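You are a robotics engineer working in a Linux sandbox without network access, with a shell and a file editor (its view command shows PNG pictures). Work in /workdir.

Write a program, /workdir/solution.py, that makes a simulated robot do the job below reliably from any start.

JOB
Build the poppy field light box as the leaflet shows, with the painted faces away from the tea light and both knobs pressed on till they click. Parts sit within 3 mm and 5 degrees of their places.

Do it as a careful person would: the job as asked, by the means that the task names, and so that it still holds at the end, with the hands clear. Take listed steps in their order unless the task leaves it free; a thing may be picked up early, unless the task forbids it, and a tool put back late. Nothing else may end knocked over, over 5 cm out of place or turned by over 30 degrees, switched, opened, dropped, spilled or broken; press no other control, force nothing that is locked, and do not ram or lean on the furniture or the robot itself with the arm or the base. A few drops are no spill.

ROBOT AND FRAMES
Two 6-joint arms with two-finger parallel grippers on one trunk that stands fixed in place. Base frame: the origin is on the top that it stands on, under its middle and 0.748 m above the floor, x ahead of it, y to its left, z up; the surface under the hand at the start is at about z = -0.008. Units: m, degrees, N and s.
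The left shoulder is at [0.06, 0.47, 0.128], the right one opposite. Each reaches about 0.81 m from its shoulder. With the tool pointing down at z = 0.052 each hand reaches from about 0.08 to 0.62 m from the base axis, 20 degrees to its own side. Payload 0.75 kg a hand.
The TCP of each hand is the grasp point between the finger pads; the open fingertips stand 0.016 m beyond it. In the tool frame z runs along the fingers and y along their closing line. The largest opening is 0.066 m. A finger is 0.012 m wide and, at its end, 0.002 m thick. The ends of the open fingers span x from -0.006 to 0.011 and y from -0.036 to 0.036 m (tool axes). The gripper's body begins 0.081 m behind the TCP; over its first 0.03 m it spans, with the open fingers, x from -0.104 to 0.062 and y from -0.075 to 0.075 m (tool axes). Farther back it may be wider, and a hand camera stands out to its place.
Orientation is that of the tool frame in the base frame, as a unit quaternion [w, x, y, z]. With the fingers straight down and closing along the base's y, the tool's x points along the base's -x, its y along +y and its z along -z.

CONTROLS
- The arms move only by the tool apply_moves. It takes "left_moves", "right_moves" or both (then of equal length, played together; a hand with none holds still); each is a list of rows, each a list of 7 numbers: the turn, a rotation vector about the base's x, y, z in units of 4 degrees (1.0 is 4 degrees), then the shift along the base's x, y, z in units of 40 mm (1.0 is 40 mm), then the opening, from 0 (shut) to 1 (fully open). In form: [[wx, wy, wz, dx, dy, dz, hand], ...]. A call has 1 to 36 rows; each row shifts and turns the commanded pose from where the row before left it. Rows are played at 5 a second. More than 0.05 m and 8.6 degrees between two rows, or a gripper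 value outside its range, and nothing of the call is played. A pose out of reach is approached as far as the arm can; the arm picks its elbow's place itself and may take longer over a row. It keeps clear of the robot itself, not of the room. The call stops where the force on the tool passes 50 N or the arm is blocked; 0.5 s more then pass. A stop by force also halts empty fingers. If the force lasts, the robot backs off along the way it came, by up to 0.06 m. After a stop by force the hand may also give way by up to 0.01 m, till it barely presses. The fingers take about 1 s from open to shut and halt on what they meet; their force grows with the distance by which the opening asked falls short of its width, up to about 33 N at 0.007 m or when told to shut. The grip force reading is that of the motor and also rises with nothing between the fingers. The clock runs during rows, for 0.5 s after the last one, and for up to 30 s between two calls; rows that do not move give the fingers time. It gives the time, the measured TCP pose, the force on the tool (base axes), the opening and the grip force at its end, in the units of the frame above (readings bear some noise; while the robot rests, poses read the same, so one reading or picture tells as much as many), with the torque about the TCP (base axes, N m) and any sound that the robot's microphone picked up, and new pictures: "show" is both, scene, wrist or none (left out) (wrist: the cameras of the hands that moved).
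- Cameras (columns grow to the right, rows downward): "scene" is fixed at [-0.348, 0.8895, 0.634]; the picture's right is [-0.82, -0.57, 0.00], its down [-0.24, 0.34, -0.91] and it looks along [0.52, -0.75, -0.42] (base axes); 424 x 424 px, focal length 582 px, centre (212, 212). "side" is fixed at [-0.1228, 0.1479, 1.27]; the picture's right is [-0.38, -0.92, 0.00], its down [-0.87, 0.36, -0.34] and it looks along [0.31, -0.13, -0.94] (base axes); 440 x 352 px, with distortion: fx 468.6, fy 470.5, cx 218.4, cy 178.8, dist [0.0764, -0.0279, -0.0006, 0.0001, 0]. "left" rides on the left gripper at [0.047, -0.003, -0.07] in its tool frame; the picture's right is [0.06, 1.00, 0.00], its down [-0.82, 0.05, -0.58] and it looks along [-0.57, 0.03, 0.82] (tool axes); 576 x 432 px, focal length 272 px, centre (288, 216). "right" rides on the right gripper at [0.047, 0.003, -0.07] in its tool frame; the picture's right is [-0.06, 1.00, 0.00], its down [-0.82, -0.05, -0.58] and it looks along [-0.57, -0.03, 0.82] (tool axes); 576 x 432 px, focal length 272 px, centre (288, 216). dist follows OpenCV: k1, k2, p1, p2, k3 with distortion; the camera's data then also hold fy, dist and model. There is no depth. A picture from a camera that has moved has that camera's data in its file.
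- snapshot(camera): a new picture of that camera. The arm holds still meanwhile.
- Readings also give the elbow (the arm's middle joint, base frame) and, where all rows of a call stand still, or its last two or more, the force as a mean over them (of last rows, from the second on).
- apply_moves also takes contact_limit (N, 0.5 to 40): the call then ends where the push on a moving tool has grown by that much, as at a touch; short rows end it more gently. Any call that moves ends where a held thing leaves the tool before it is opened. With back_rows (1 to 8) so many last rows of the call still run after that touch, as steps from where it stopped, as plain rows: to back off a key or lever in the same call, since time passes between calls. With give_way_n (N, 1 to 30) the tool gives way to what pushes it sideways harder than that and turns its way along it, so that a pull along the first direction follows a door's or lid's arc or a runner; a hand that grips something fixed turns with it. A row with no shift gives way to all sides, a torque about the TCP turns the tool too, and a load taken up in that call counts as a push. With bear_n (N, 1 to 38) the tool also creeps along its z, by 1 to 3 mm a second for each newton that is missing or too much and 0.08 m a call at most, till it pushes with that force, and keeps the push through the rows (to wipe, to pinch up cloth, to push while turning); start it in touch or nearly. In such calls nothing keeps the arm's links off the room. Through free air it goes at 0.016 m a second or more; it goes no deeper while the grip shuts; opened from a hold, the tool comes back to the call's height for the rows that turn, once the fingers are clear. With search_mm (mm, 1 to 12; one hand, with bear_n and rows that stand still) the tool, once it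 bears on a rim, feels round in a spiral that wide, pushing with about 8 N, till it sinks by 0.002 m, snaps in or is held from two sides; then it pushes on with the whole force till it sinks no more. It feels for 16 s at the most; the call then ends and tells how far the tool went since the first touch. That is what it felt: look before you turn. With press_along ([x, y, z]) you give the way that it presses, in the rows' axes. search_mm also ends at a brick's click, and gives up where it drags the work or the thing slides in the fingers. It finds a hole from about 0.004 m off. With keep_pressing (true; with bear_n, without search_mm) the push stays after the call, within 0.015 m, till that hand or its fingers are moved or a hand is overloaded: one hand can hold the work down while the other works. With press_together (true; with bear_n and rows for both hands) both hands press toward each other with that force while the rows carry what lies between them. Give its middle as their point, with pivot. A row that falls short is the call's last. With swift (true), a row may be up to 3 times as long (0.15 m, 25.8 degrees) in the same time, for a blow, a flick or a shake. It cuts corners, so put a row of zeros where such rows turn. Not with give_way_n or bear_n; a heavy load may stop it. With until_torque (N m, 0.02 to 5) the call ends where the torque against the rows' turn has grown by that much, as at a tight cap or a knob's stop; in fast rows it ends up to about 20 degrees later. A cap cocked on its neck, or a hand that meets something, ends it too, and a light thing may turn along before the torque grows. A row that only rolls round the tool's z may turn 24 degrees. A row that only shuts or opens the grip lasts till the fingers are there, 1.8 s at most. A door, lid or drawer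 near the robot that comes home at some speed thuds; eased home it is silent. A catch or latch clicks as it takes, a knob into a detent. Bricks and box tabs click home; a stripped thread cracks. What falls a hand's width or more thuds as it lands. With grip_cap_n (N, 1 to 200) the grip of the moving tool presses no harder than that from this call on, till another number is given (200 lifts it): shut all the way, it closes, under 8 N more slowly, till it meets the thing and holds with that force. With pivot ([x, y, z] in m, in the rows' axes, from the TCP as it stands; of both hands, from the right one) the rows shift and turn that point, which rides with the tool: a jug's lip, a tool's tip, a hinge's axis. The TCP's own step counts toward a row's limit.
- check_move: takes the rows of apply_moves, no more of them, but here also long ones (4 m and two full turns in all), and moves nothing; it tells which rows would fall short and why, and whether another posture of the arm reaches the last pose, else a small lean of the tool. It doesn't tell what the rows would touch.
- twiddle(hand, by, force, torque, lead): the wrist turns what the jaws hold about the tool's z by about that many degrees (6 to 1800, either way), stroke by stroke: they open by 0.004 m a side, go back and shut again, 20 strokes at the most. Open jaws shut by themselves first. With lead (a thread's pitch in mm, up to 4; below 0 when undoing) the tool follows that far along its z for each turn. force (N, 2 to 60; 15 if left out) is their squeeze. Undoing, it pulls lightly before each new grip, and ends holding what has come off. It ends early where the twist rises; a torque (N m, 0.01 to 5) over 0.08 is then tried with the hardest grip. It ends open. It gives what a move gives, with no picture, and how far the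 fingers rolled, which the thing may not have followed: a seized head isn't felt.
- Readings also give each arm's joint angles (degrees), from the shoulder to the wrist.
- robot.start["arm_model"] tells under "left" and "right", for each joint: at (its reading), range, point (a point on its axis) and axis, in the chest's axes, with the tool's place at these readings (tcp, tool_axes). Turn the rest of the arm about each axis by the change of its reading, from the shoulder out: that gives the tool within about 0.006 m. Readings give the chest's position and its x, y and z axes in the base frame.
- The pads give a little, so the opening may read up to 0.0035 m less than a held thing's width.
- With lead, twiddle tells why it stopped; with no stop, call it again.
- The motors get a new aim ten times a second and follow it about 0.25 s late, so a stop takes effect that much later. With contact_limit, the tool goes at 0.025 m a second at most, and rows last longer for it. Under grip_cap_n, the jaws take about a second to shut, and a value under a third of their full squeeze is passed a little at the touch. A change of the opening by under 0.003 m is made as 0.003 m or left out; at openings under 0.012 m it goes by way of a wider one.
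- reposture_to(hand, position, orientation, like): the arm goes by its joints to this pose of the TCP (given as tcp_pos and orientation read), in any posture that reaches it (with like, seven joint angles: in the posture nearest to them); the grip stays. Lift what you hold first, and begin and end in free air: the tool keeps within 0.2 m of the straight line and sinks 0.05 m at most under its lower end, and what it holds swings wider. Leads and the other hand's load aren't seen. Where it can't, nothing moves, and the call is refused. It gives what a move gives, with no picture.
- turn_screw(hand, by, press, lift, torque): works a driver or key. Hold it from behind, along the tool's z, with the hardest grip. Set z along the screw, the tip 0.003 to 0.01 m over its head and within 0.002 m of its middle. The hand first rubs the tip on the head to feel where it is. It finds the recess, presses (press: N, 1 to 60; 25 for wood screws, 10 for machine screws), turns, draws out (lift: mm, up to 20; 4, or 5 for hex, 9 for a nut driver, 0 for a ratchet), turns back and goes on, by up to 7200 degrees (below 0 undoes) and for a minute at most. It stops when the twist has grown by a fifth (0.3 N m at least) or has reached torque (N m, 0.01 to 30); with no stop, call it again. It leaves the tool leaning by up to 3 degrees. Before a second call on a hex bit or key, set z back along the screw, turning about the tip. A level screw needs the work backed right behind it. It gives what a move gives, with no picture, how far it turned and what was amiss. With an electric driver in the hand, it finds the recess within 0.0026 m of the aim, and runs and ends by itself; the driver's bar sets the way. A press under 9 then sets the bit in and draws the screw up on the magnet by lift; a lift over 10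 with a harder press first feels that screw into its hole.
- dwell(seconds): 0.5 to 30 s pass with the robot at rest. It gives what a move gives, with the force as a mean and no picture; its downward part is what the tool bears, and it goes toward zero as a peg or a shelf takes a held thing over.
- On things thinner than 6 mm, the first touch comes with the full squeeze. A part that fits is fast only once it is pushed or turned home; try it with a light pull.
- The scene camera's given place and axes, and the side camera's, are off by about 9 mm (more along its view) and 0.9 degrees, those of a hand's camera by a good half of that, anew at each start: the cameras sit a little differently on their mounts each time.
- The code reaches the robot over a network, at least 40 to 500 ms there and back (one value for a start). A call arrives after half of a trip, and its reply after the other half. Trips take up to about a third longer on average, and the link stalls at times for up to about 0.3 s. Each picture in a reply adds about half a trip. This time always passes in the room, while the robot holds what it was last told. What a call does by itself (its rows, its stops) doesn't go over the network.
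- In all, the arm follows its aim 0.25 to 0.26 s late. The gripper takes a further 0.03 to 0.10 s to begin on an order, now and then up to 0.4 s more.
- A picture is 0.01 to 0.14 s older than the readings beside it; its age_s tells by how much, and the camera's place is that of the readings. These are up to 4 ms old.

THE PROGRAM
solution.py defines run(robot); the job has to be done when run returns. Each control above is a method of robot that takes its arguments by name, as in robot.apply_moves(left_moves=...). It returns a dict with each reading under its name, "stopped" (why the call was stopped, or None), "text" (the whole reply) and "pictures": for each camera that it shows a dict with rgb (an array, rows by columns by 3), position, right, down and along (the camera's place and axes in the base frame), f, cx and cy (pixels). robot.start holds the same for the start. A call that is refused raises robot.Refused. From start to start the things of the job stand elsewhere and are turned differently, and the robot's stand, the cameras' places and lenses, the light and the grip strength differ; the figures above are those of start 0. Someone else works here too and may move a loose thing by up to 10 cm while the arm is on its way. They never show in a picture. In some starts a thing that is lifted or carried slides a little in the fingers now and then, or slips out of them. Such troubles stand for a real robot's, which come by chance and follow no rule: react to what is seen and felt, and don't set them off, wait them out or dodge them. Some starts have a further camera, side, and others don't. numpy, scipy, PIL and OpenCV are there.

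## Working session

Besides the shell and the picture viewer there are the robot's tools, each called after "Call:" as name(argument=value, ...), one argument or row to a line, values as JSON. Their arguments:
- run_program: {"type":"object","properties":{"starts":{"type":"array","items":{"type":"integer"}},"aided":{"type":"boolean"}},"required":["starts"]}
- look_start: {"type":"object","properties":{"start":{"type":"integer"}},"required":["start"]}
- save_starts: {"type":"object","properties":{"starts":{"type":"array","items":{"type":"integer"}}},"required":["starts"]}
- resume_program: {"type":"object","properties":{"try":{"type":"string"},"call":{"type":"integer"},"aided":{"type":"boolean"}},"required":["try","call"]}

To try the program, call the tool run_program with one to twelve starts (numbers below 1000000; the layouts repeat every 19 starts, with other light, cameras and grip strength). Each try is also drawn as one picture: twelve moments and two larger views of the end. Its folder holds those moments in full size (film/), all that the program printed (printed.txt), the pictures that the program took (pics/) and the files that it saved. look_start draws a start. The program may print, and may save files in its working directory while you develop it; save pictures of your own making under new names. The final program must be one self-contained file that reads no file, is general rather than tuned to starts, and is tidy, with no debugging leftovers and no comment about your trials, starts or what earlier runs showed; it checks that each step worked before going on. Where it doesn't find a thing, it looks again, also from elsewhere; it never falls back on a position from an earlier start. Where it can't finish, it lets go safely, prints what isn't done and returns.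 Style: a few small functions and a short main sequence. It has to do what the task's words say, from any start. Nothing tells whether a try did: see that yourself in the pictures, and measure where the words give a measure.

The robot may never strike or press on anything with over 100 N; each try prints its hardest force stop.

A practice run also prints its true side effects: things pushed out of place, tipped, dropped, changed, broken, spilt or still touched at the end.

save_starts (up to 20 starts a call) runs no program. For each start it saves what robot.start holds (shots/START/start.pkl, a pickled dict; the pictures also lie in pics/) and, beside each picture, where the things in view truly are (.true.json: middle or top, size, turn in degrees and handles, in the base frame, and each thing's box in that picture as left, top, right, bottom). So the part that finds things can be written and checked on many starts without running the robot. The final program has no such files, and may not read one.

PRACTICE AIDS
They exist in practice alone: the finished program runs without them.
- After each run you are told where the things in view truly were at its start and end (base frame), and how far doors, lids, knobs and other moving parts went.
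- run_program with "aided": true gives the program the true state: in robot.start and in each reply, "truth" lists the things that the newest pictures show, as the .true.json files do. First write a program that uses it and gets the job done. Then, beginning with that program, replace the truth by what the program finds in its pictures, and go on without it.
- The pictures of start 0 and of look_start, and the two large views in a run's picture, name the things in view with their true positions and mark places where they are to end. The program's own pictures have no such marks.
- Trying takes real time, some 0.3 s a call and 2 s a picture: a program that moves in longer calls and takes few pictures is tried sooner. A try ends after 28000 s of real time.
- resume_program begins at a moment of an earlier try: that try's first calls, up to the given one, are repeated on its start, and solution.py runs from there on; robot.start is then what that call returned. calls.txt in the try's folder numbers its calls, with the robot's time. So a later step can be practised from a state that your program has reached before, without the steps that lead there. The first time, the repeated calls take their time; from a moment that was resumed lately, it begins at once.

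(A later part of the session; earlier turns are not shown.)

```bash
cd /workdir; cat src/a_geom.py src/b_scene.py src/c_arm.py
```

```text
"""Builds the poppy field light box with two arms and their hand cameras.

Every part is found by fitting its edges in the hand cameras' pictures. One Kalman filter holds the poses of all
things and the arms' calibration. While one hand fits a part, the other hand's camera watches it.
Lengths are in mm, angles in degrees, poses are 4 x 4 matrices and twists are (rotation in radians, shift).
"""
import copy
import itertools
import re

import cv2
import numpy as np
from numpy.linalg import inv, norm
from scipy.optimize import linear_sum_assignment
from scipy.spatial import ConvexHull
from scipy.spatial.distance import cdist
from scipy.spatial.transform import Rotation

RNG = np.random.default_rng(0)
X, Y, Z = 0, 1, 2


class Trouble(Exception):
    """A step did not work."""


SETBACKS = Trouble, ValueError  # numpy and scipy raise the latter where a fit breaks down


# ---------------------------------------------------------------- poses

def shift(x=0.0, y=0.0, z=0.0):
    pose = np.eye(4)
    pose[:3, 3] = x, y, z
    return pose


def turn(axis, degrees):
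    angle = np.radians(degrees)
    pose = np.tile(np.eye(4), np.shape(angle) + (1, 1))
    i, j = (axis + 1) % 3, (axis + 2) % 3
    pose[..., i, i] = pose[..., j, j] = np.cos(angle)
    pose[..., j, i], pose[..., i, j] = np.sin(angle), -np.sin(angle)
    return pose


def carry(pose, points):
    return points @ pose[..., :3, :3].swapaxes(-1, -2) + pose[..., None, :3, 3]


def pose_of(twist):
    pose = np.tile(np.eye(4), twist.shape[:-1] + (1, 1))
    pose[..., :3, :3], pose[..., :3, 3] = Rotation.from_rotvec(twist[..., :3]).as_matrix(), twist[..., 3:]
    return pose


def twist_of(pose):
    return np.concatenate([Rotation.from_matrix(pose[..., :3, :3]).as_rotvec(), pose[..., :3, 3]], -1)


def adjoint(pose):
    rotation = pose[:3, :3]
    return np.block([[rotation, np.zeros((3, 3))], [np.cross(pose[:3, 3], rotation.T).T, rotation]])


def spread(degrees, mm, about=np.eye(4)):
    """Covariance of a pose that is uncertain by these turns and shifts in the frame `about`."""
    root = adjoint(about) * np.r_[np.radians(degrees) * np.ones(3), np.array(mm) * np.ones(3)]
    return root @ root.T


def unit(vectors):
    return vectors / (norm(vectors, axis=-1, keepdims=True) + 1e-9)


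def heading(pose):
    return np.degrees(np.arctan2(pose[1, 0], pose[0, 0]))


DOWN = turn(Y, 180)


# ---------------------------------------------------------------- shapes

def solid(corners):
    """The ten planes (some repeated) that bound a convex solid."""
    return np.resize(np.unique(ConvexHull(corners).equations.round(5), axis=0), (10, 4))


def block(xs, ys, zs):
    return solid(list(itertools.product(xs, ys, zs)))


def circle(x, y, z, radius, count):
    angle = (np.arange(count) + 0.5) * 2 * np.pi / count
    return np.stack([x + radius * np.cos(angle), y + radius * np.sin(angle), z + 0 * angle], 1)


def post(x, y, zs, radius):
    return solid(np.vstack([circle(x, y, z, radius, 8) for z in zs]))


def line(start, end, step=6):
    """Rows of (point, direction) along an edge."""
    run = np.subtract(end, start)
    count = max(2, round(norm(run) / step))
    return np.c_[start + np.outer((np.arange(count) + 0.5) / count, run), np.tile(unit(run), (count, 1))]


def loop(corners, step=6):
    return np.vstack([line(a, b, step) for a, b in zip(corners, np.roll(corners, 1, 0))])


def frame(xs, ys, z, step=6):
    return loop([(xs[0], ys[0], z), (xs[1], ys[0], z), (xs[1], ys[1], z), (xs[0], ys[1], z)], step)


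def box(xs, ys, zs, step=6):
    uprights = [line((x, y, zs[0]), (x, y, zs[1]), step) for x in xs for y in ys]
    return np.vstack([frame(xs, ys, z, step) for z in zs] + uprights)


def ring(x, y, z, radius):
    points = circle(x, y, z, radius, int(np.clip(2 * radius, 10, 30)))
    return np.c_[points, unit(np.cross((0, 0, 1), points - (x, y, z)))]


def lathe(x, y, profile):
    return np.vstack([circle(x, y, z, radius, 36) for radius, z in profile])


def grid(xs, ys, zs, step=18):
    axes = [np.linspace(a, b, int(np.ceil((b - a) / step)) + 1) for a, b in (xs, ys, zs)]
    return np.array(list(itertools.product(*axes)))


class Shape:
    """Sharp edges, round pieces (seen by their outline), solids that hide and block, points on the skin.

    A picture shows it well with `enough` edge samples, and it counts as found where the share `need` of them match.
    """

    def __init__(self, edges, solids, rounds=(), skin=None, colour='wood', core=None, need=0.62, enough=60):
        self.edges, self.solids, self.rounds = np.vstack([np.empty((0, 6)), *edges]), np.array(solids), rounds
        self.skin, self.colour, self.need, self.enough = skin, colour, need, enough
        points = np.vstack([self.edges[:, :3], *rounds])
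        self.middle = (points.min(0) + points.max(0)) / 2
        self.core = core if core is not None else self.middle + 0.6 * (self.edges[::8, :3] - self.middle)

    def outline(self, eye):
        """Edge samples as seen from the eye, hidden ones included. A shape without edges shows only its contour."""
        rows = [self.edges]
        for points in self.rounds:
            ray = unit(points.mean(0) - eye)
            rim = points[cv2.convexHull(flattened(points, eye, ray), returnPoints=False)[:, 0]]
            rim = np.vstack([rim, rim[:1]])
            runs = np.diff(rim, axis=0)
            seen = norm(np.cross(runs, ray), axis=1)
            marks = np.r_[0, np.cumsum(seen)]
            at = np.arange(0.5, marks[-1], np.clip(marks[-1] / 36, 2, 6))
            piece = np.searchsorted(marks, at) - 1
            share = (at - marks[piece]) / seen[piece]
            rows.append(np.c_[rim[piece] + share[:, None] * runs[piece], unit(runs[piece])])
        rows = np.vstack(rows)
        for points in self.rounds * (not len(self.edges)):
            hull, samples = cv2.convexHull(flattened(points, eye, ray)), flattened(rows[:, :3], eye, ray)
            rows = rows[[cv2.pointPolygonTest(hull, at, True) < 0.2 for at in samples.tolist()]]
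        return rows


def flattened(points, eye, ray):
    """The points in perspective, at about their true scale."""
    across, depths = unit(np.cross(ray, (0.01, 0.02, 1))), (points - eye) @ ray
    return np.float32((points - eye) @ np.stack([across, np.cross(ray, across)], 1) * norm(eye) / depths[:, None])


ROD_X, ROD_Y, ROD_TOP, DECK, WALL_TOP, ROOF_TOP, FLOOR = 80, -25, 126, 20, 108.5, 115.5, 6


def base_shape():
    profile = [(91.5, -78.6, 0.5), (91.5, 78.6, 0.5), (92, 79, 15), (92, 29, 15), (92, 29, DECK), (92, -79.2, DECK)]
    edges = [loop([(side * x, y, z) for x, y, z in profile]) for side in (-1, 1)]
    edges += [line((-x, y, z), (x, y, z)) for x, y, z in profile if (y, z) != (29, 15)]
    edges += [frame((-70.8, 70.8), (y - 3.4, y + 3.4), DECK, 12) for y in ROD_Y + 20 * np.arange(-2, 3)]
    edges.append(ring(0, 54, 15, 19.7))
    solids, rounds = [block((-91.6, 91.6), (-78.7, y), (0, z)) for y, z in ((29, DECK), (78.7, 15))], []
    for x, (dy, top) in itertools.product((-ROD_X, ROD_X), ((0, ROD_TOP), (-34, DECK + 10), (34, DECK + 10))):
        rounds.append(lathe(x, ROD_Y + dy, [(2.95, DECK), (2.95, top - 1), (1.9, top)]))
        solids.append(post(x, ROD_Y + dy, (DECK, top - 0.5), 3))
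    return Shape(edges, solids, rounds, need=0.57, enough=90)


def board_shape(x, y, edges=(), solids=()):
    edges = [box((-x, x), (-y, y), (0, 9.5), 9), frame((4 - x, x - 4), (4 - y, y - 4), 9.5, 9), *edges]
    rims = [block((s * x, s * (x - 4)), (-y, y), (0, 9.5)) for s in (1, -1)]
    rims += [block((-x, x), (s * y, s * (y - 4)), (0, 9.5)) for s in (1, -1)]
    return Shape(edges, [block((-x, x), (-y, y), (0, FLOOR)), *rims, *solids], colour=None)


def slab_shape(x, y, height, holes=(), colour='wood', edges=(), solids=()):
    size = (-x, x), (-y, y), (0, height)
    edges = [box(*size), *[ring(*hole, height, 3.7) for hole in holes], *edges]
    return Shape(edges, [block(*size), *solids], skin=grid(*size), colour=colour)


def leaflet_shape():
    """The leaning sheet, its prop and the room's wall behind it."""
    sheet = carry(turn(X, -30), np.array([(-212, 0, 0), (212, 0, 0), (212, 0, 305), (-212, 0, 305)]))
    solids = [solid(np.vstack([sheet, [(-212, 193, 0), (212, 193, 0)]])), block((-900, 900), (215, 900), (0, 1500))]
    return Shape([loop(sheet, 10)], solids, colour='white', enough=80)


BASE, LEAFLET = base_shape(), leaflet_shape()
TRAY = board_shape(115, 130, solids=[post(x, y, (0, FLOOR + 10), 3.5) for x in (-82, -30) for y in (34, 102)])
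SLOTS = 36 * np.arange(-2, 3)
RACK = board_shape(90, 100, [frame((-78, 78), (-88, 88), 17.7, 9)], [block((-78, 78), (-88, 88), (0, 17.7))])
FULL_RACK = Shape([RACK.edges, *[box((-70, 70), (y - 2, y + 2), (FLOOR, FLOOR + 100)) for y in SLOTS]],
                  [*RACK.solids, *[block((-70, 70), (y - 2, y + 2), (FLOOR, FLOOR + 100)) for y in SLOTS]],
                  colour=None, enough=150)
PANEL = slab_shape(70, 2, 100, colour=None)
WALL = slab_shape(52, 7, WALL_TOP - DECK, [(-34, 0), (0, 0), (34, 0)])
ROOF = slab_shape(92, 54, 7, [(-ROD_X, 0), (ROD_X, 0)], edges=[frame((-33, 33), (-8, 8), 7)],
                  solids=[block((-33, 33), (-8, 8), (7, 24))])
ROOF.rounds = [np.vstack([grid((-33, 33), (-8, 8), (7, 23), 99), grid((-31, 31), (-6, 6), (25, 25), 99)])]
LIGHT = Shape([ring(0, 0, 18.5, 18.6)], [post(0, 0, (0, 18), 19.5), post(0, 0, (18, 33), 4)],
              [lathe(0, 0, [(18.9, 0.3), (18.9, 18)]), lathe(0, 0, [(3, 19), (4.6, 24), (4, 28), (0.4, 37)])],
              lathe(0, 0, [(19, 0), (19, 18)])[::4], 'white', circle(0, 0, 18.5, 13, 12), 0.55, 45)
KNOB = Shape([], [post(0, 0, (0, 13), 8), post(0, 0, (12.7, 23), 9.6)],
             [lathe(0, 0, [(7, 0), (7.7, 0.7), (7.7, 14)]),
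              lathe(0, 0, [(8.5, 12.5), (9.75, 16.5), (8.9, 22), (5, 24.4), (1, 25)])],
             lathe(0, 0, [(8, 0), (10, 17), (5, 25)])[::6], 'brown',
             np.vstack([circle(0, 0, z, 3.5, 4) for z in (4, 9, 15, 20)]), 0.6, 25)


# ---------------------------------------------------------------- what is known of the room

class Body:
    """A frame that hangs on a parent frame. Its error is six numbers of the scene's filter."""

    def __init__(self, scene, name, shape=None, parent=None, local=np.eye(4), covariance=None):
        self.scene, self.name, self.shape, self.known = scene, name, shape, shape is None
        self.places, self.fumbled = {}, False
        self.slot = slice(6 * len(scene.bodies), 6 * len(scene.bodies) + 6)
        scene.bodies.append(self)
        scene.covariance = np.pad(scene.covariance, (0, 6))
        self.hang(parent, local, np.zeros((6, 6)) if covariance is None else covariance)

    def hang(self, parent, local, covariance):
        self.parent, self.local = parent, local
        self.scene.covariance[self.slot] = self.scene.covariance[:, self.slot] = 0
        self.scene.covariance[self.slot, self.slot] = covariance

    def remember(self, parent, local):
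        """Notes a place at which to look for it first."""
        self.places['seat' if parent.shape is BASE else 'home'] = parent, local

    def loosen(self, covariance):
        self.scene.covariance[self.slot, self.slot] += covariance

    def correct(self, error):
        self.local = self.local @ pose_of(error)

    def pose(self):
        return self.parent.pose() @ self.local if self.parent else self.local

    def middle(self):
        return carry(self.pose(), self.shape.middle[None])[0]

    def pose_in(self, other):
        return inv(other.pose()) @ self.pose()

    def jacobian(self):
        """From the filter's errors to this frame's twist in the room."""
        rows = self.parent.jacobian() if self.parent else np.zeros((6, len(self.scene.covariance)))
        rows[:, self.slot] += adjoint(self.pose())
        return rows


class Scene:
    def __init__(self):
        self.bodies, self.arms, self.covariance, self.unseen = [], [], np.zeros((0, 0)), []
        self.part, self.clicked, self.changes = None, set(), 0
        self.table = Body(self, 'table', None, None, shift(z=-6), spread(0, (0, 0, 5)))
        self.tray = Body(self, 'parts board', TRAY)

    def listen(self, reply):
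        """A click is put down to the part that is being worked on."""
        if re.search('heard:.*(snap|click)', reply['text']) and self.part and self.part.shape is KNOB:
            self.clicked.add(self.part)

    def things(self):
        return [body for body in self.bodies if body.shape and body.known]

    def loose(self):
        """The parts that are known to lie about."""
        return [body for body in self.things()
                if body.shape.skin is not None and body.parent in (self.table, self.tray)]

    def solids(self, without=()):
        planes = [body.shape.solids @ inv(body.pose()) for body in self.things() if body not in without]
        return np.concatenate([np.empty((0, 10, 4)), *planes])

    def correct(self, error):
        for body in self.bodies:
            body.correct(error[body.slot])

    def save(self):
        return [(body.parent, body.local, body.known) for body in self.bodies], self.covariance.copy()

    def restore(self, saved):
        for body, state in zip(self.bodies, saved[0]):
            body.parent, body.local, body.known = state
        self.covariance = saved[1].copy()


def hidden(points, eye, solids, skin=0.4):
    """Whether the ray from the eye to each point passes through a solid."""
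    start = solids @ np.r_[eye, 1] + skin
    rate = solids[..., :3] @ (points - eye).T + 1e-9
    cut = -start[..., None] / rate
    enter, leave = np.where(rate < 0, cut, 0).max(1), np.where(rate > 0, cut, 1).min(1)
    return (np.maximum(enter, 0) < np.minimum(leave, 1)).any(0)


def distance(points, solids):
    """From each point to the nearest solid (a lower bound near its corners)."""
    gaps = points.reshape(-1, 3) @ solids[..., :3].reshape(-1, 3).T + solids[..., 3].ravel()
    return gaps.reshape(*points.shape[:-1], -1, 10).max(-1).min(-1)


# ---------------------------------------------------------------- arms

JOINT_AXES = Z, Y, Y, Z, Y, Z
LINKS = [np.eye(4), shift(60, 0, 300), shift(z=300), np.eye(4), shift(z=199.7), np.eye(4)]
LOWEST = np.array([-60, -20, 27, -110, 15, -168])
HIGHEST = np.array([130, 66, 150, 110, 120, 168])
TIP = 16
WOBBLE = spread(0.15, 0.6)
SAG = np.array([0, 0.16, 0.1, 0.3, 0.2, 0])
GIVE = np.array([0.2, 0.22, 0.19, 0.4, 0.4, 0.4])
HAND_BALLS = np.array([(0, y, -96, 22) for y in range(-60, 61, 30)]
                      + [(47, 0, -75, 16), (28, 0, -82, 12), (-45, 0, -130, 25), (-75, 0, -125, 35)]
                      + [(0, 0, z, 36) for z in (-130, -165, -205)])
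HAND_SOLIDS = np.array([block((-22, 22), (-76, 76), (-112, -80)), block((-105, 30), (-28, 28), (-230, -100))])


def finger_size(z):
    """Half the width and the thickness of a finger at a place along the tool."""
    return 6 + 0.37 * (TIP - z), 2 + 0.32 * (TIP - z)


def hand_balls(opening):
    balls = [(x * (half - thick / 2), y * (opening + thick) / 2, z, thick / 2)
             for z in (TIP - 1, 9, 1, -10, -25, -48) for half, thick in [finger_size(z)]
             for x in (-1, 0, 1) for y in (-1, 1)]
    return np.vstack([balls, HAND_BALLS + (0, 0, 0, 5)])


def finger_solid(side):
    return solid([(x * (half + 1.5), side * y, z) for z in (TIP + 1, -62) for half, thick in [finger_size(z)]
                  for x in (-1, 1) for y in (0, thick + 1.5)])


FINGERS = {side: finger_solid(side) for side in (1, -1)}


class Arm(Body):
    """An arm's flange. Its six errors in the filter are the offsets of the joint readings, held in `local`."""

    def __init__(self, scene, robot, side):
        self.robot, self.side, self.sign = robot, side, 1 if side == 'left' else -1
        self.senses = np.array([-self.sign, 1, 1, -self.sign, 1, -self.sign])
        self.root = shift(60, 470 * self.sign, 128)
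        stand = Body(scene, side + ' stand', None, None, np.eye(4), spread(0.3, 3.5, self.root))
        super().__init__(scene, side, None, stand, np.zeros(6), np.eye(6) * 2.3 ** 2)
        self.tool = Body(scene, side + ' tool', None, self, np.eye(4), WOBBLE)
        self.read(robot.start)
        picture = robot.start['pictures'][side]
        mount = np.eye(4)
        mount[:3, :3] = Rotation.from_matrix(np.array([picture[k] for k in ('right', 'down', 'along')]).T).as_matrix()
        mount[:3, 3] = np.array(picture['position']) * 1000
        self.camera = Body(scene, side + ' camera', None, self.tool, inv(self.links(self.q)[-1]) @ mount,
                           spread(0.5, 3.5))
        self.aim, self.grip, self.looked_from, self.load, self.claims = self.q, self.opening, self.q, None, []
        self.drift = np.zeros(6)
        scene.arms.append(self)

    def links(self, angles):
        """The nominal pose of each joint, the last being the tool's."""
        pose, poses = self.root, []
        for j, axis in enumerate(JOINT_AXES):
            poses.append(pose @ turn(axis, self.senses[j] * angles[..., j]))
            pose = poses[-1] @ LINKS[j]
        return poses

    def screws(self, angles):
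        """The twist in the room for one degree of each joint."""
        poses = self.links(angles)
        axes = np.array([pose[:3, axis] * sense for pose, axis, sense in zip(poses, JOINT_AXES, self.senses)])
        return np.radians(np.c_[axes, np.cross([pose[:3, 3] for pose in poses], axes)].T)

    def levers(self, angles, point):
        """The torque on each joint (N m) for one newton that presses down on a point."""
        screws = self.screws(angles)
        return -np.degrees(np.cross(screws[:3].T, point[:3])[:, 2] + screws[5]) / 1000

    def softness(self, angles):
        """How far each joint's aim has to lead against the arm's weight, and how much more against friction."""
        poses = self.links(angles)
        load = sum(-weight * self.levers(angles, poses[joint] @ centre) * (np.arange(6) <= joint)
                   for joint, weight, centre in ((1, 8, (30, 0, 150, 1)), (2, 7, (0, 0, 150, 1)),
                                                 (5, 10, (-20, 0, -120, 1))))
        return SAG * load + self.drift, np.maximum(0.17, 0.1 + 0.085 * abs(load))

    def correct(self, error):
        self.local = self.local + error

    def pose(self):
        return self.parent.local @ self.links(self.q + self.local)[-1]

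    def jacobian(self):
        rows = self.parent.jacobian()
        rows[:, self.slot] = self.screws(self.q + self.local)
        return rows

    def solve(self, tool):
        """The joint readings that bring the tool to these poses; NaN where it is out of reach."""
        flange = inv(self.parent.local @ self.root) @ tool @ inv(self.tool.local)
        x, y, z = np.moveaxis((flange @ inv(LINKS[4]))[..., :3, 3], -1, 0)
        upper, fore, crank = np.hypot(60, 300), 300, np.arctan2(60, 300)
        far = np.sqrt(x * x + y * y + z * z)
        with np.errstate(invalid='ignore'):
            elbow = np.arccos((far ** 2 - upper ** 2 - fore ** 2) / (2 * upper * fore)) + crank
            raised = np.arccos((far ** 2 + upper ** 2 - fore ** 2) / (2 * upper * far)) + crank
        angles = list(np.degrees([np.arctan2(y, x), np.arctan2(np.hypot(x, y), z) - raised, elbow]))
        wrist = turn(Y, -angles[1] - angles[2]) @ turn(Z, -angles[0]) @ flange
        angles += list(np.degrees([np.arctan2(wrist[..., 1, 2], wrist[..., 0, 2]),
                                   np.arccos(np.clip(wrist[..., 2, 2], -1, 1)),
                                   np.arctan2(wrist[..., 2, 1], -wrist[..., 2, 0])]))
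        return np.stack(angles, -1) * self.senses - self.local

    def demand(self, postures):
        if not (np.array(postures)[..., 2] > LOWEST[2] - 9).all():
            raise Trouble(f'the {self.side} arm does not reach so far')

    def read(self, reply):
        """Merges the readings of the joints and of the tool's pose."""
        joints = np.delete(reply[self.side + '_joint angles'], 2)
        pose = shift(*np.multiply(reply[self.side + '_tcp_pos'], 1000))
        pose[:3, :3] = Rotation.from_quat(np.roll(reply[self.side + '_orientation'], -1)).as_matrix()
        tool, noise = self.links(joints)[-1], np.repeat([np.radians(0.035), 0.13], 3)
        rows = np.vstack([adjoint(inv(tool)) @ self.screws(joints) / noise[:, None], np.eye(6) / 0.03])
        self.q = joints + np.linalg.lstsq(rows, np.r_[twist_of(inv(tool) @ pose) / noise, np.zeros(6)], rcond=None)[0]
        self.opening = reply[self.side + '_gripper_width'] * 1000
        self.scene.listen(reply)

    def solids(self):
        fingers = [FINGERS[side] @ shift(y=-side * self.opening / 2) for side in (1, -1)]
        return np.concatenate([fingers, HAND_SOLIDS]) @ inv(self.tool.pose())

    def other(self):
        return self.scene.arms[self is self.scene.arms[0]]

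    def balls(self, q, opening, laden=True):
        """Centres and radii of balls that fill the hand, its load and the arm."""
        poses = self.parent.local @ self.links(q + self.local)
        balls = hand_balls(opening)
        if self.load and laden:
            balls = np.vstack([balls, np.pad(carry(self.load.local, self.load.shape.skin), ((0, 0), (0, 1)))])
        fore = carry(poses[2], np.outer([0, 50, 100, 150, 200, 250], (0, 0, 1)))
        upper = carry(poses[1], np.outer([120, 180, 240, 300], (0, 0, 1)))
        centres = np.concatenate([carry(poses[-1] @ self.tool.local, balls[:, :3]), fore, upper], -2)
        return centres, np.r_[balls[:, 3], [36] * 10]

    def call(self, control, **arguments):
        try:
            reply = getattr(self.robot, control)(**arguments)
        except self.robot.Refused as refusal:
            raise Trouble(f'the {self.side} arm cannot go there: {refusal}') from refusal
        self.read(reply)
        return reply

    def send(self, aims, grip, **options):
        """Commands a row of joint aims."""
        poses = self.links(np.array([self.aim, *aims]))[-1]
        turns = Rotation.from_matrix(poses[1:, :3, :3] @ poses[:-1, :3, :3].swapaxes(1, 2)).as_rotvec(degrees=True)
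        rows = []
        for row in np.c_[turns / 4, np.diff(poses[:, :3, 3], axis=0) / 40]:
            parts = int(max(norm(row[:3]) / 2, norm(row[3:]) / 1.2)) + 1
            rows += [[*(row / parts).tolist(), float(grip / 66)]] * parts
        self.grip = grip
        for first in range(0, len(rows), 36):
            reply = self.call('apply_moves', **{self.side + '_moves': rows[first:first + 36]}, **options)
            if reply['stopped'] or re.search('out of reach|commanded pose is now the measured', reply['text']):
                self.aim, self.drift = self.q, np.zeros(6)
                raise Trouble(f'the {self.side} arm stopped: {reply["stopped"] or "out of reach"}')
        self.aim = aims[-1]

    def follow(self, path, grip=None, free=True):
        """Moves the joint readings along a path. In free air, what they fall short corrects later aims."""
        self.demand(path)
        last, way, aims = self.q, np.zeros(6), []
        for q in path:
            moves = (abs(q - last) > 0.08) | (np.sign(q - last) == way)
            way, last = np.where(moves, np.sign(q - last), way), np.where(moves, q, last)
            sag, play = self.softness(last)
            aims.append(last + sag + way * play)
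        self.send(aims + aims[-1:] * (1 + (len(path) > 6)), self.grip if grip is None else grip)
        if free:
            self.drift = self.drift + 0.5 * (last - self.q).clip(-1, 1)

    def anchor(self, q):
        """Goes to a posture by an absolute command, so that the commanded pose is known from here on."""
        pose = self.links(q)[-1]
        self.call('reposture_to', hand=self.side, position=(pose[:3, 3] / 1000).tolist(),
                  orientation=np.roll(Rotation.from_matrix(pose[:3, :3]).as_quat(), 1).tolist(),
                  like=np.insert(q, 2, 0).tolist())
        self.aim, self.drift = q, np.zeros(6)

    def squeeze(self, grip, **options):
        self.send([self.aim] * 3, grip, **options)

    def push(self, q, point, force):
        """Presses straight down on a point from a posture: the aims lead by as much as the joints give."""
        (sag, play), levers = self.softness(q), self.levers(q + self.local, point)
        aim = q + sag + GIVE * levers * force + play * np.clip(levers * force, -1, 1)
        self.send(np.linspace(self.aim, aim, 4)[[1, 2, 3, 3, 3, 3]], self.grip)
```

```bash
cd /workdir && cat src/e_motion.py src/g_job.py src/z_main.py
```

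```text
# ---------------------------------------------------------------- motion

TRUNK = [post(0, 0, (0, 78), 60),
         solid([(x, y, z) for x, z in ((-400, 0), (34, 0), (34, 126), (-200, 900), (-400, 900)) for y in (-36, 36)])]
ROOM = np.array([block((-900, 1500), (-1500, 1500), (-500, 0)), *TRUNK,
                 block((-900, 1500), (550, 1500), (0, 1500)), block((-900, 1500), (-1500, -550), (0, 1500)),
                 block((130, 600), (400, 600), (0, 55)), block((130, 600), (-600, -400), (0, 55))])
CRUISE, PEDESTAL = 150, 100
REST = np.array([25, -5, 85, 0, 100, 0])
SWEEP = np.array([1, 1, 0.8, 0.5, 0.5, 0.3])


def gaps(arm, q, opening, without=(), laden=True, alone=False):
    """For each of the postures q, the gap between each ball of the arm and everything else."""
    scene, other = arm.scene, arm.other()
    centres, radii = arm.balls(q, opening, laden)
    solids = scene.solids([arm.load, other.load, *without])
    solids = np.concatenate([solids, ROOM @ inv(scene.table.pose()), *scene.unseen])
    low, high = centres.reshape(-1, 3).min(0), centres.reshape(-1, 3).max(0)
    nearest = (solids[..., :3] * np.where(solids[..., :3] > 0, low, high)).sum(-1) + solids[..., 3]
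    free = distance(centres, solids[nearest.max(1) <= max(80, nearest.max(1).min())])
    free[..., :-10] = np.minimum(free[..., :-10], norm(centres[..., :-10, :2] - arm.root[:2, 3], axis=-1) - PEDESTAL)
    if not alone:
        far_centres, far_radii = other.balls(np.array([other.q, *other.claims]), other.opening)
        apart = cdist(centres.reshape(-1, 3), far_centres.reshape(-1, 3)) - np.tile(far_radii, len(far_centres))
        free = np.minimum(free, apart.min(1).reshape(free.shape) - 8)
    return free - radii


def clearance(*arguments, **options):
    return gaps(*arguments, **options).min(-1)


def strain(q):
    """A cost that grows towards the joints' limits, and is infinite beyond them."""
    slack = np.minimum(q - LOWEST, HIGHEST - q)
    cost = (np.maximum(0, 1 - slack / (10, 10, 25, 25, 25, 20)) ** 2).sum(-1) * 2
    return np.where((slack >= 0).all(-1), cost, np.inf)


def route(arm, goal, opening, margin):
    """Postures that lead to the goal, or None: two trees grown towards each other, then cut short.

    The arm keeps the margin from everything, but for those of its balls that are nearer at one end, close to that end.
    """
    ends = np.array([arm.q, goal])
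    at_ends = gaps(arm, ends, opening) - 1.5

    def free(a, b):
        q = np.linspace(a, b, int(norm((a - b) * SWEEP) / 1.5) + 2)
        allowed = at_ends + 0.5 * norm((q[:, None] - ends) * SWEEP, axis=2, keepdims=True)
        return (gaps(arm, q, opening) > np.minimum(margin, allowed.min(1))).all()

    trees = [[ends[0]]], [[ends[1]]]
    way = list(ends) if free(*ends) else None
    for attempt in range(0 if way else 500):
        middle = ends[0] + RNG.uniform(-0.1, 1.1) * (ends[1] - ends[0])
        via = np.clip(middle + RNG.standard_normal(6) * min(30, 6 + attempt / 6) / SWEEP ** 0.5, LOWEST, HIGHEST)
        if free(via, via):
            branches = [min(tree, key=lambda branch: norm((branch[-1] - via) * SWEEP)) for tree in trees]
            reached = [free(branch[-1], via) for branch in branches]
            if all(reached):
                way = branches[0] + [via] + branches[1][::-1]
                break
            for tree, branch in itertools.compress(zip(trees, branches), reached):
                tree.append(branch + [via])
    if way is None:
        return None
    for _ in range(20 * (len(way) > 2)):
        i, j = np.sort(RNG.choice(len(way) - 1, 2, replace=False))
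        a, b = [way[k] + RNG.random() * (way[k + 1] - way[k]) for k in (i, j)]
        if free(a, b):
            way = way[:i + 1] + [a, b] + way[j + 1:]
    return way


def eased(count):
    return (1 - np.cos(np.linspace(0, np.pi, int(count) + 2)[1:])) / 2


def travel(arm, goal, grip=None):
    """Moves to a posture, clear of everything. The other arm is sent off if it is in the way."""
    arm.demand(goal)
    opening = arm.opening if grip is None else max(grip, arm.opening)
    room = clearance(arm, goal, opening, alone=True)
    if clearance(arm, goal, opening) < min(room, 10):
        park(arm.other())
    way = room > -7 and (route(arm, goal, opening, 20) or route(arm, goal, opening, 9))
    if not way:
        raise Trouble(f'no free way for the {arm.side} arm')
    marks = np.r_[0, np.cumsum(norm(np.diff(way, axis=0) / (2.6, 2.6, 3, 5, 4.5, 5.5), axis=1) + 1e-6)]
    at = eased(marks[-1] * (1.25 if arm.load else 1) + 1) * marks[-1]
    arm.follow(np.stack([np.interp(at, marks, angles) for angles in np.transpose(way)], 1), grip)


def glide(arm, tool, step=12, grip=None, free=True):
    """Moves the tool along a straight line."""
    start = arm.tool.pose()
    twist = twist_of(inv(start) @ tool)
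    shares = eased(max(norm(twist[3:]) / step, np.degrees(norm(twist[:3])) / 3))
    path = arm.solve(start @ pose_of(np.outer(shares, twist)))
    if abs(np.diff([arm.q, *path], axis=0)).max() > 25:
        raise Trouble(f'the {arm.side} wrist would flip')
    arm.follow(path, grip, free)


def settle(arm, tool, points, tolerance, rounds=5, weights=(1, 1, 0.4)):
    """Backs up and comes down again till these points of the tool frame are in place, above all sideways.

    Every joint thus arrives the way it will go on, with its play taken up. Returns the miss.
    """
    goal, above = arm.solve(np.array([tool, shift(z=5) @ tool]))
    back = np.where(above > goal, 1, -1) * np.maximum(abs(above - goal), 0.3)
    for attempt in range(rounds + 1):
        miss = norm((carry(tool, points) - carry(arm.tool.pose(), points)) * weights, axis=1).max()
        if attempt == rounds or miss < tolerance and (attempt or tolerance > 1):
            return miss
        arm.follow(goal + np.outer([1, 1, 0.5, 0], back))


def rise(arm, height):
    """Raises the tool straight up by that much, or as far as its joints allow."""
    tools = np.array([shift(z=z) for z in np.linspace(0, max(height, 0), 21)]) @ arm.tool.pose()
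    postures = arm.solve(tools)
    fine = ((postures > np.minimum(LOWEST, arm.q - 2)) & (postures < np.maximum(HIGHEST, arm.q + 2))).all(1)
    top = tools[np.cumprod(fine[1:]).sum()]
    if top[2, 3] > tools[0, 2, 3] + 5:
        glide(arm, top)


def park(arm):
    if abs(REST - arm.q).max() > 6:
        travel(arm, REST, None if arm.load else 66)


def viewpoints(arm, target, distances, elevations):
    """Free postures, drawn at random, in which the arm's camera faces the target."""
    bearing, elevation, away, high, flip = RNG.uniform((0, elevations[0], distances[0], -3, 0),
                                                       (360, elevations[1], distances[1], 22, 1.3), (900, 5)).T
    cameras = shift(*target) @ turn(Z, bearing) @ turn(Y, 90 + elevation) @ turn(Z, np.where(flip < 1, 90, -90))
    cameras[:, :3, 3] -= cameras[:, :3, 2] * away[:, None]
    options = arm.solve(cameras @ turn(X, -high) @ inv(arm.camera.local))
    options = options[strain(options) < 1.2][:400]
    return list(options[clearance(arm, options, 66) > 15]) if len(options) else []


def look(arm, target, merit, distances=(190, 300), elevations=(15, 85), shoot=True):
    """Takes a picture of the target from the place, among many tried, that has the highest merit."""
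    options = []
    for wider in range(8):
        if len(options) < 25:
            options += viewpoints(arm, target, np.add(distances, (0, 25 * wider)), np.add(elevations, (0, 4 * wider)))
    blank, here, merits = View(arm, arm.robot.start['pictures'][arm.side]), (arm.q, arm.opening), []
    for arm.q in options[:40]:
        arm.opening = 66
        merits.append(merit(blank) - norm(arm.q - here[0]) / 400)
    arm.q, arm.opening = here
    for best in np.argsort(merits)[::-1][:4]:
        try:
            travel(arm, options[best], 66)
            return snap(arm) if shoot else None
        except Trouble:
            continue
    raise Trouble(f'no place for the {arm.side} camera')


# ---------------------------------------------------------------- planning

class Handling:
    """How a kind of part is held and fitted.

    The fingertips pass the part's `height` by one of the `depths`, and like to have `room` around them. `way` leads
    from over its seat into it, in stages that are checked. `turns` tells how freely it turns between the pads about
    each axis of the tool.
    """

    def __init__(self, width, height, depths, entry, way, sides=(0, 180), offsets=(0,), turns=(0, 1, 0),
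                 symmetric=True, force=200, room=0):
        self.width, self.entry, self.way, self.drop, self.turns = width, entry, way, way[-1][-1][2, 3], np.array(turns)
        self.sides, self.symmetric, self.round, self.force = np.array(sides), symmetric, len(sides) > 2, force
        ways = list(itertools.product(offsets, depths, range(-90, 91, 10)))
        self.grasps = turn(Z, self.sides)[:, None] @ np.array(
            [shift(x, 0, height) @ turn(Y, tilt) @ DOWN @ shift(z=depth - TIP) for x, depth, tilt in ways])
        self.costs = np.array([(x / 40) ** 2 + (depths[0] - depth) / 3 for x, depth, _ in ways])
        self.pinch, self.room = shift(z=TIP - depths[0]), room


def down(*heights):
    return [shift(z=z) for z in heights]


def corner_first(x, z):
    return shift(70 + x, 0, z) @ turn(Y, 3) @ shift(-70)


ROUND = range(0, 360, 20)
HANDLING = {
    LIGHT: Handling(38, 14, [5], 6, [down(10), down(2, 0)], ROUND, force=6),
    PANEL: Handling(4, 95, [11], 12, [[corner_first(-1.8, 16)], [corner_first(-1.8, 7.8), corner_first(1.7, 7.8),
                                                                 shift(1.5, 0, 6.5), shift(z=0.3)]],
                    offsets=(0, -20, 20, -40, 40), symmetric=False),
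    WALL: Handling(14, 84.5, [5.5], 106, [down(110), down(102, 97), down(75, 50, 30, 14), down(6)],
                   offsets=(-10, 10, -30, 30)),
    ROOF: Handling(16, 17, [6], 17.5, [down(21.5), down(13.5, 9.5), down(0.5)], offsets=(0, -15, 15)),
    KNOB: Handling(20, 16.5, [4.5, 3], 10.5, [down(14.5), down(6.5, 2.5)], ROUND, turns=(1, 1, 1), room=2.7),
}
BACK, SLACK = shift(z=-55), 16


def holds(arm, part, pose, lift, slack, back=shift(z=-30)):
    """The cost of each grasp of the part at this pose, with room to back off and to lift; infinite if it fails."""
    how = HANDLING[part.shape]
    tools = pose @ how.grasps
    postures = arm.solve(np.array([tools, shift(z=lift) @ tools, tools @ back]))
    tilt = np.degrees(np.arccos(-tools[..., 2, 2].clip(-1, 1)))
    costs = strain(postures[:2]).sum(0) + strain(postures[2]) / 4 + (tilt / 35) ** 2 + how.costs
    costs += np.where(np.isfinite(strain(arm.solve(shift(z=max(lift, CRUISE - pose[2, 3])) @ tools))), 0, 1)
    costs[how.round & (abs(tools[..., 2, 1]) > 0.2)] = np.inf
    able = np.isfinite(costs)
    if able.any():
        room = np.min([clearance(arm, postures[stage, able], how.width + slack * share, [part], False, alone=True)
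                       for stage, share in ((0, 0), (0, 0.5), (0, 1), (1, 1), (2, 1)) if slack > 0 or share == 1], 0)
        tight = np.exp(-room / 2) / (4 if part.shape is WALL else 1) + 6 * np.clip(how.room - room, 0, how.room)
        costs[able] += np.where(room > -0.5, tight, np.inf)
    return costs


def pickings(arm, part, pose):
    return holds(arm, part, pose, 30, SLACK, BACK)


def righting(part):
    """The poses for which the open hand is set in turn: a leaning panel is met at its top and stroked upright."""
    pose = part.pose()
    lean = np.degrees(np.arctan2(pose[2, 1], pose[2, 2]))
    if part.shape is not PANEL or not 8 < abs(lean) < 32:
        return [pose]
    arc = [pose @ turn(X, left - lean) @ shift(z=100) @ turn(X, -left) for left in np.linspace(lean, 0, 4)]
    return [*arc @ shift(z=-91.5), arc[-1] @ shift(z=-100)]


def best_way(part, starts, ends):
    """The cheapest grasp that suits both poses: its cost, the grasp, and the part's turn at the end."""
    how = HANDLING[part.shape]
    costs = starts + (ends.min(0) if how.symmetric else ends)
    side, way = np.unravel_index(costs.argmin(), costs.shape)
    end_side = ends[:, way].argmin() if how.symmetric else side
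    return costs[side, way], how.grasps[side, way], turn(Z, how.sides[end_side] - how.sides[side])


def free_slots(kit, panel):
    taken = np.array([other.local[1, 3] for other in kit.panels if other.parent is kit.rack and other is not panel])
    return [shift(0, y, FLOOR) @ turn(Z, yaw) for y in SLOTS for yaw in (0, 180) if (abs(y - taken) > 9).all()]


def free_spots(kit, part):
    """Places on the table where the part can rest on its own, clear of everything."""
    solids = np.concatenate([kit.solids([part]), ROOM[1:] @ inv(kit.table.pose())])
    rests = [turn(Z, yaw) for yaw in ((0,) if part.shape is KNOB else (0, 45, 90, 135))]
    if part.shape is KNOB and part.local[2, 2] < 0.5:
        rests += [turn(Z, yaw) @ LYING for yaw in (0, 45, 90)]
    spots = [shift(x, y, kit.ground((x, y, 0))) @ rest for x, y, _ in grid((100, 420), (-330, 110), (0, 0), 20)
             for rest in rests]
    skins = carry(np.array(spots), part.shape.skin)
    feet = skins.mean(1, keepdims=True) + (skins - skins.mean(1, keepdims=True))[:, skins[0, :, 2] < 26] * (1.3, 1.3, 1)
    feet[..., 2] = skins[..., 2].min(1, keepdims=True) + 1.5
    level = np.ptp([[kit.ground(point) for point in foot] for foot in feet], axis=1) == 0
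    return [pose for pose, skin, foot in itertools.compress(zip(spots, skins, feet), level)
            if distance(carry(kit.table.pose(), foot), solids).min() > 0
            and distance(carry(kit.table.pose() @ shift(z=18), skin), solids).min() > 14]


def plan(kit, part, seat):
    """Chooses the hand, the grasp and the next place: the seat, or a free spot from which the seat is reached.

    A held part keeps its grasp. With no seat, any free spot will do.
    """
    how, held = HANDLING[part.shape], any(arm.load for arm in kit.arms)
    if held:
        same = norm(how.grasps - kit.grasp, axis=(2, 3)) == 0
        starts = {arm: np.where(same & bool(arm.load), 0, np.inf) for arm in kit.arms}
    else:
        starts = {arm: pickings(arm, part, righting(part)[-1]) for arm in kit.arms}
    parent, pose = (kit.base, seat) if seat is not None else part.places['home']
    ends = {arm: holds(arm, part, shift(z=how.drop + 3) @ parent.pose() @ pose, how.entry - how.drop + 8, 6)
            for arm in kit.arms}
    options = []
    for arm in kit.arms:
        cost, grasp, spin = best_way(part, starts[arm], ends[arm])
        options.append((cost, arm, grasp, parent, pose @ spin))
    ground, find_spots, bother = (kit.rack, free_slots, 5) if part.shape is PANEL else (kit.table, free_spots, 2)
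    if min(option[0] for option in options) > 5:
        spots = find_spots(kit, part)
        ease = [sum(strain(arm.solve(ground.pose() @ pose @ how.grasps)).min().clip(0, 9) for arm in kit.arms
                    if np.isfinite(starts[arm].min()) or np.isfinite(ends[arm].min())) + RNG.random() * 2
                for pose in spots]
        for pose in [spots[i] for i in np.argsort(ease)[:30]]:
            there = {arm: pickings(arm, part, ground.pose() @ pose) for arm in kit.arms}
            onward = min(best_way(part, there[arm], ends[arm])[0] for arm in kit.arms) if seat is not None else 0
            for arm in kit.arms:
                cost, grasp, spin = best_way(part, starts[arm], there[arm])
                options.append((cost + onward + bother, arm, grasp, ground, pose @ spin))
    cost, arm, kit.grasp, parent, pose = min(options, key=lambda option: option[0])
    if not np.isfinite(cost):
        part.known = held
        raise Trouble(f'no way to take the {part.name} to its place')
    return arm, parent, pose


RECESS = shift(0, 54, 9)


def steps(kit):
    """The parts and their seats on the base, in the leaflet's order."""
    yield kit.light, RECESS
    for k, panel in enumerate(kit.panels):
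        yield panel, shift(0, ROD_Y + 40 - 20 * k, DECK - 12)
    sides = sorted((-ROD_X, ROD_X), key=lambda x: -(kit.base.pose() @ (x, ROD_Y, 0, 1))[1])
    for wall, x in zip(sorted(kit.walls, key=lambda wall: -wall.pose()[1, 3]), sides):
        yield wall, shift(x, ROD_Y, DECK) @ turn(Z, 90)
    yield kit.roof, shift(0, ROD_Y, WALL_TOP)
    for knob, x in zip(kit.knobs, sides):
        yield knob, shift(x, ROD_Y, ROOF_TOP)


def put_back(arm, part):
    """Sets the held part down, by feel alone, where it came from."""
    parent, local = part.places['home']
    travel(arm, arm.solve(shift(z=30) @ parent.pose() @ local @ inv(part.local)))
    align(arm, part, shift(z=15) @ parent.pose() @ local, 1)
    lower(arm, part, parent.pose() @ local)
    part.hang(parent, local, spread(1, 1))
    let_go(arm, part)


def withdraw(kit):
    """Puts down what is still held and takes both hands clear."""
    for attempt in range(4):
        try:
            get_clear(kit, kit.worker)
            if kit.worker.load and attempt < 2:
                move(kit, kit.worker.load, None)
            elif kit.worker.load:
                put_back(kit.worker, kit.worker.load)
            for arm in kit.arms:
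                park(arm)
            return
        except SETBACKS as trouble:
            print('While clearing the hands:', trouble)


def run(robot):
    kit = Kit(robot)
    try:
        survey(kit)
        for part, seat in steps(kit):
            if part is kit.roof:
                straighten(kit)
            install(kit, part, seat)
        kit.light.loosen(spread(6, 2))  # nothing holds it down, so it may have been jolted
        install(kit, kit.light, RECESS)
        print('The light box is built.')
    except SETBACKS as trouble:
        print('Not done:', trouble)
    withdraw(kit)
```

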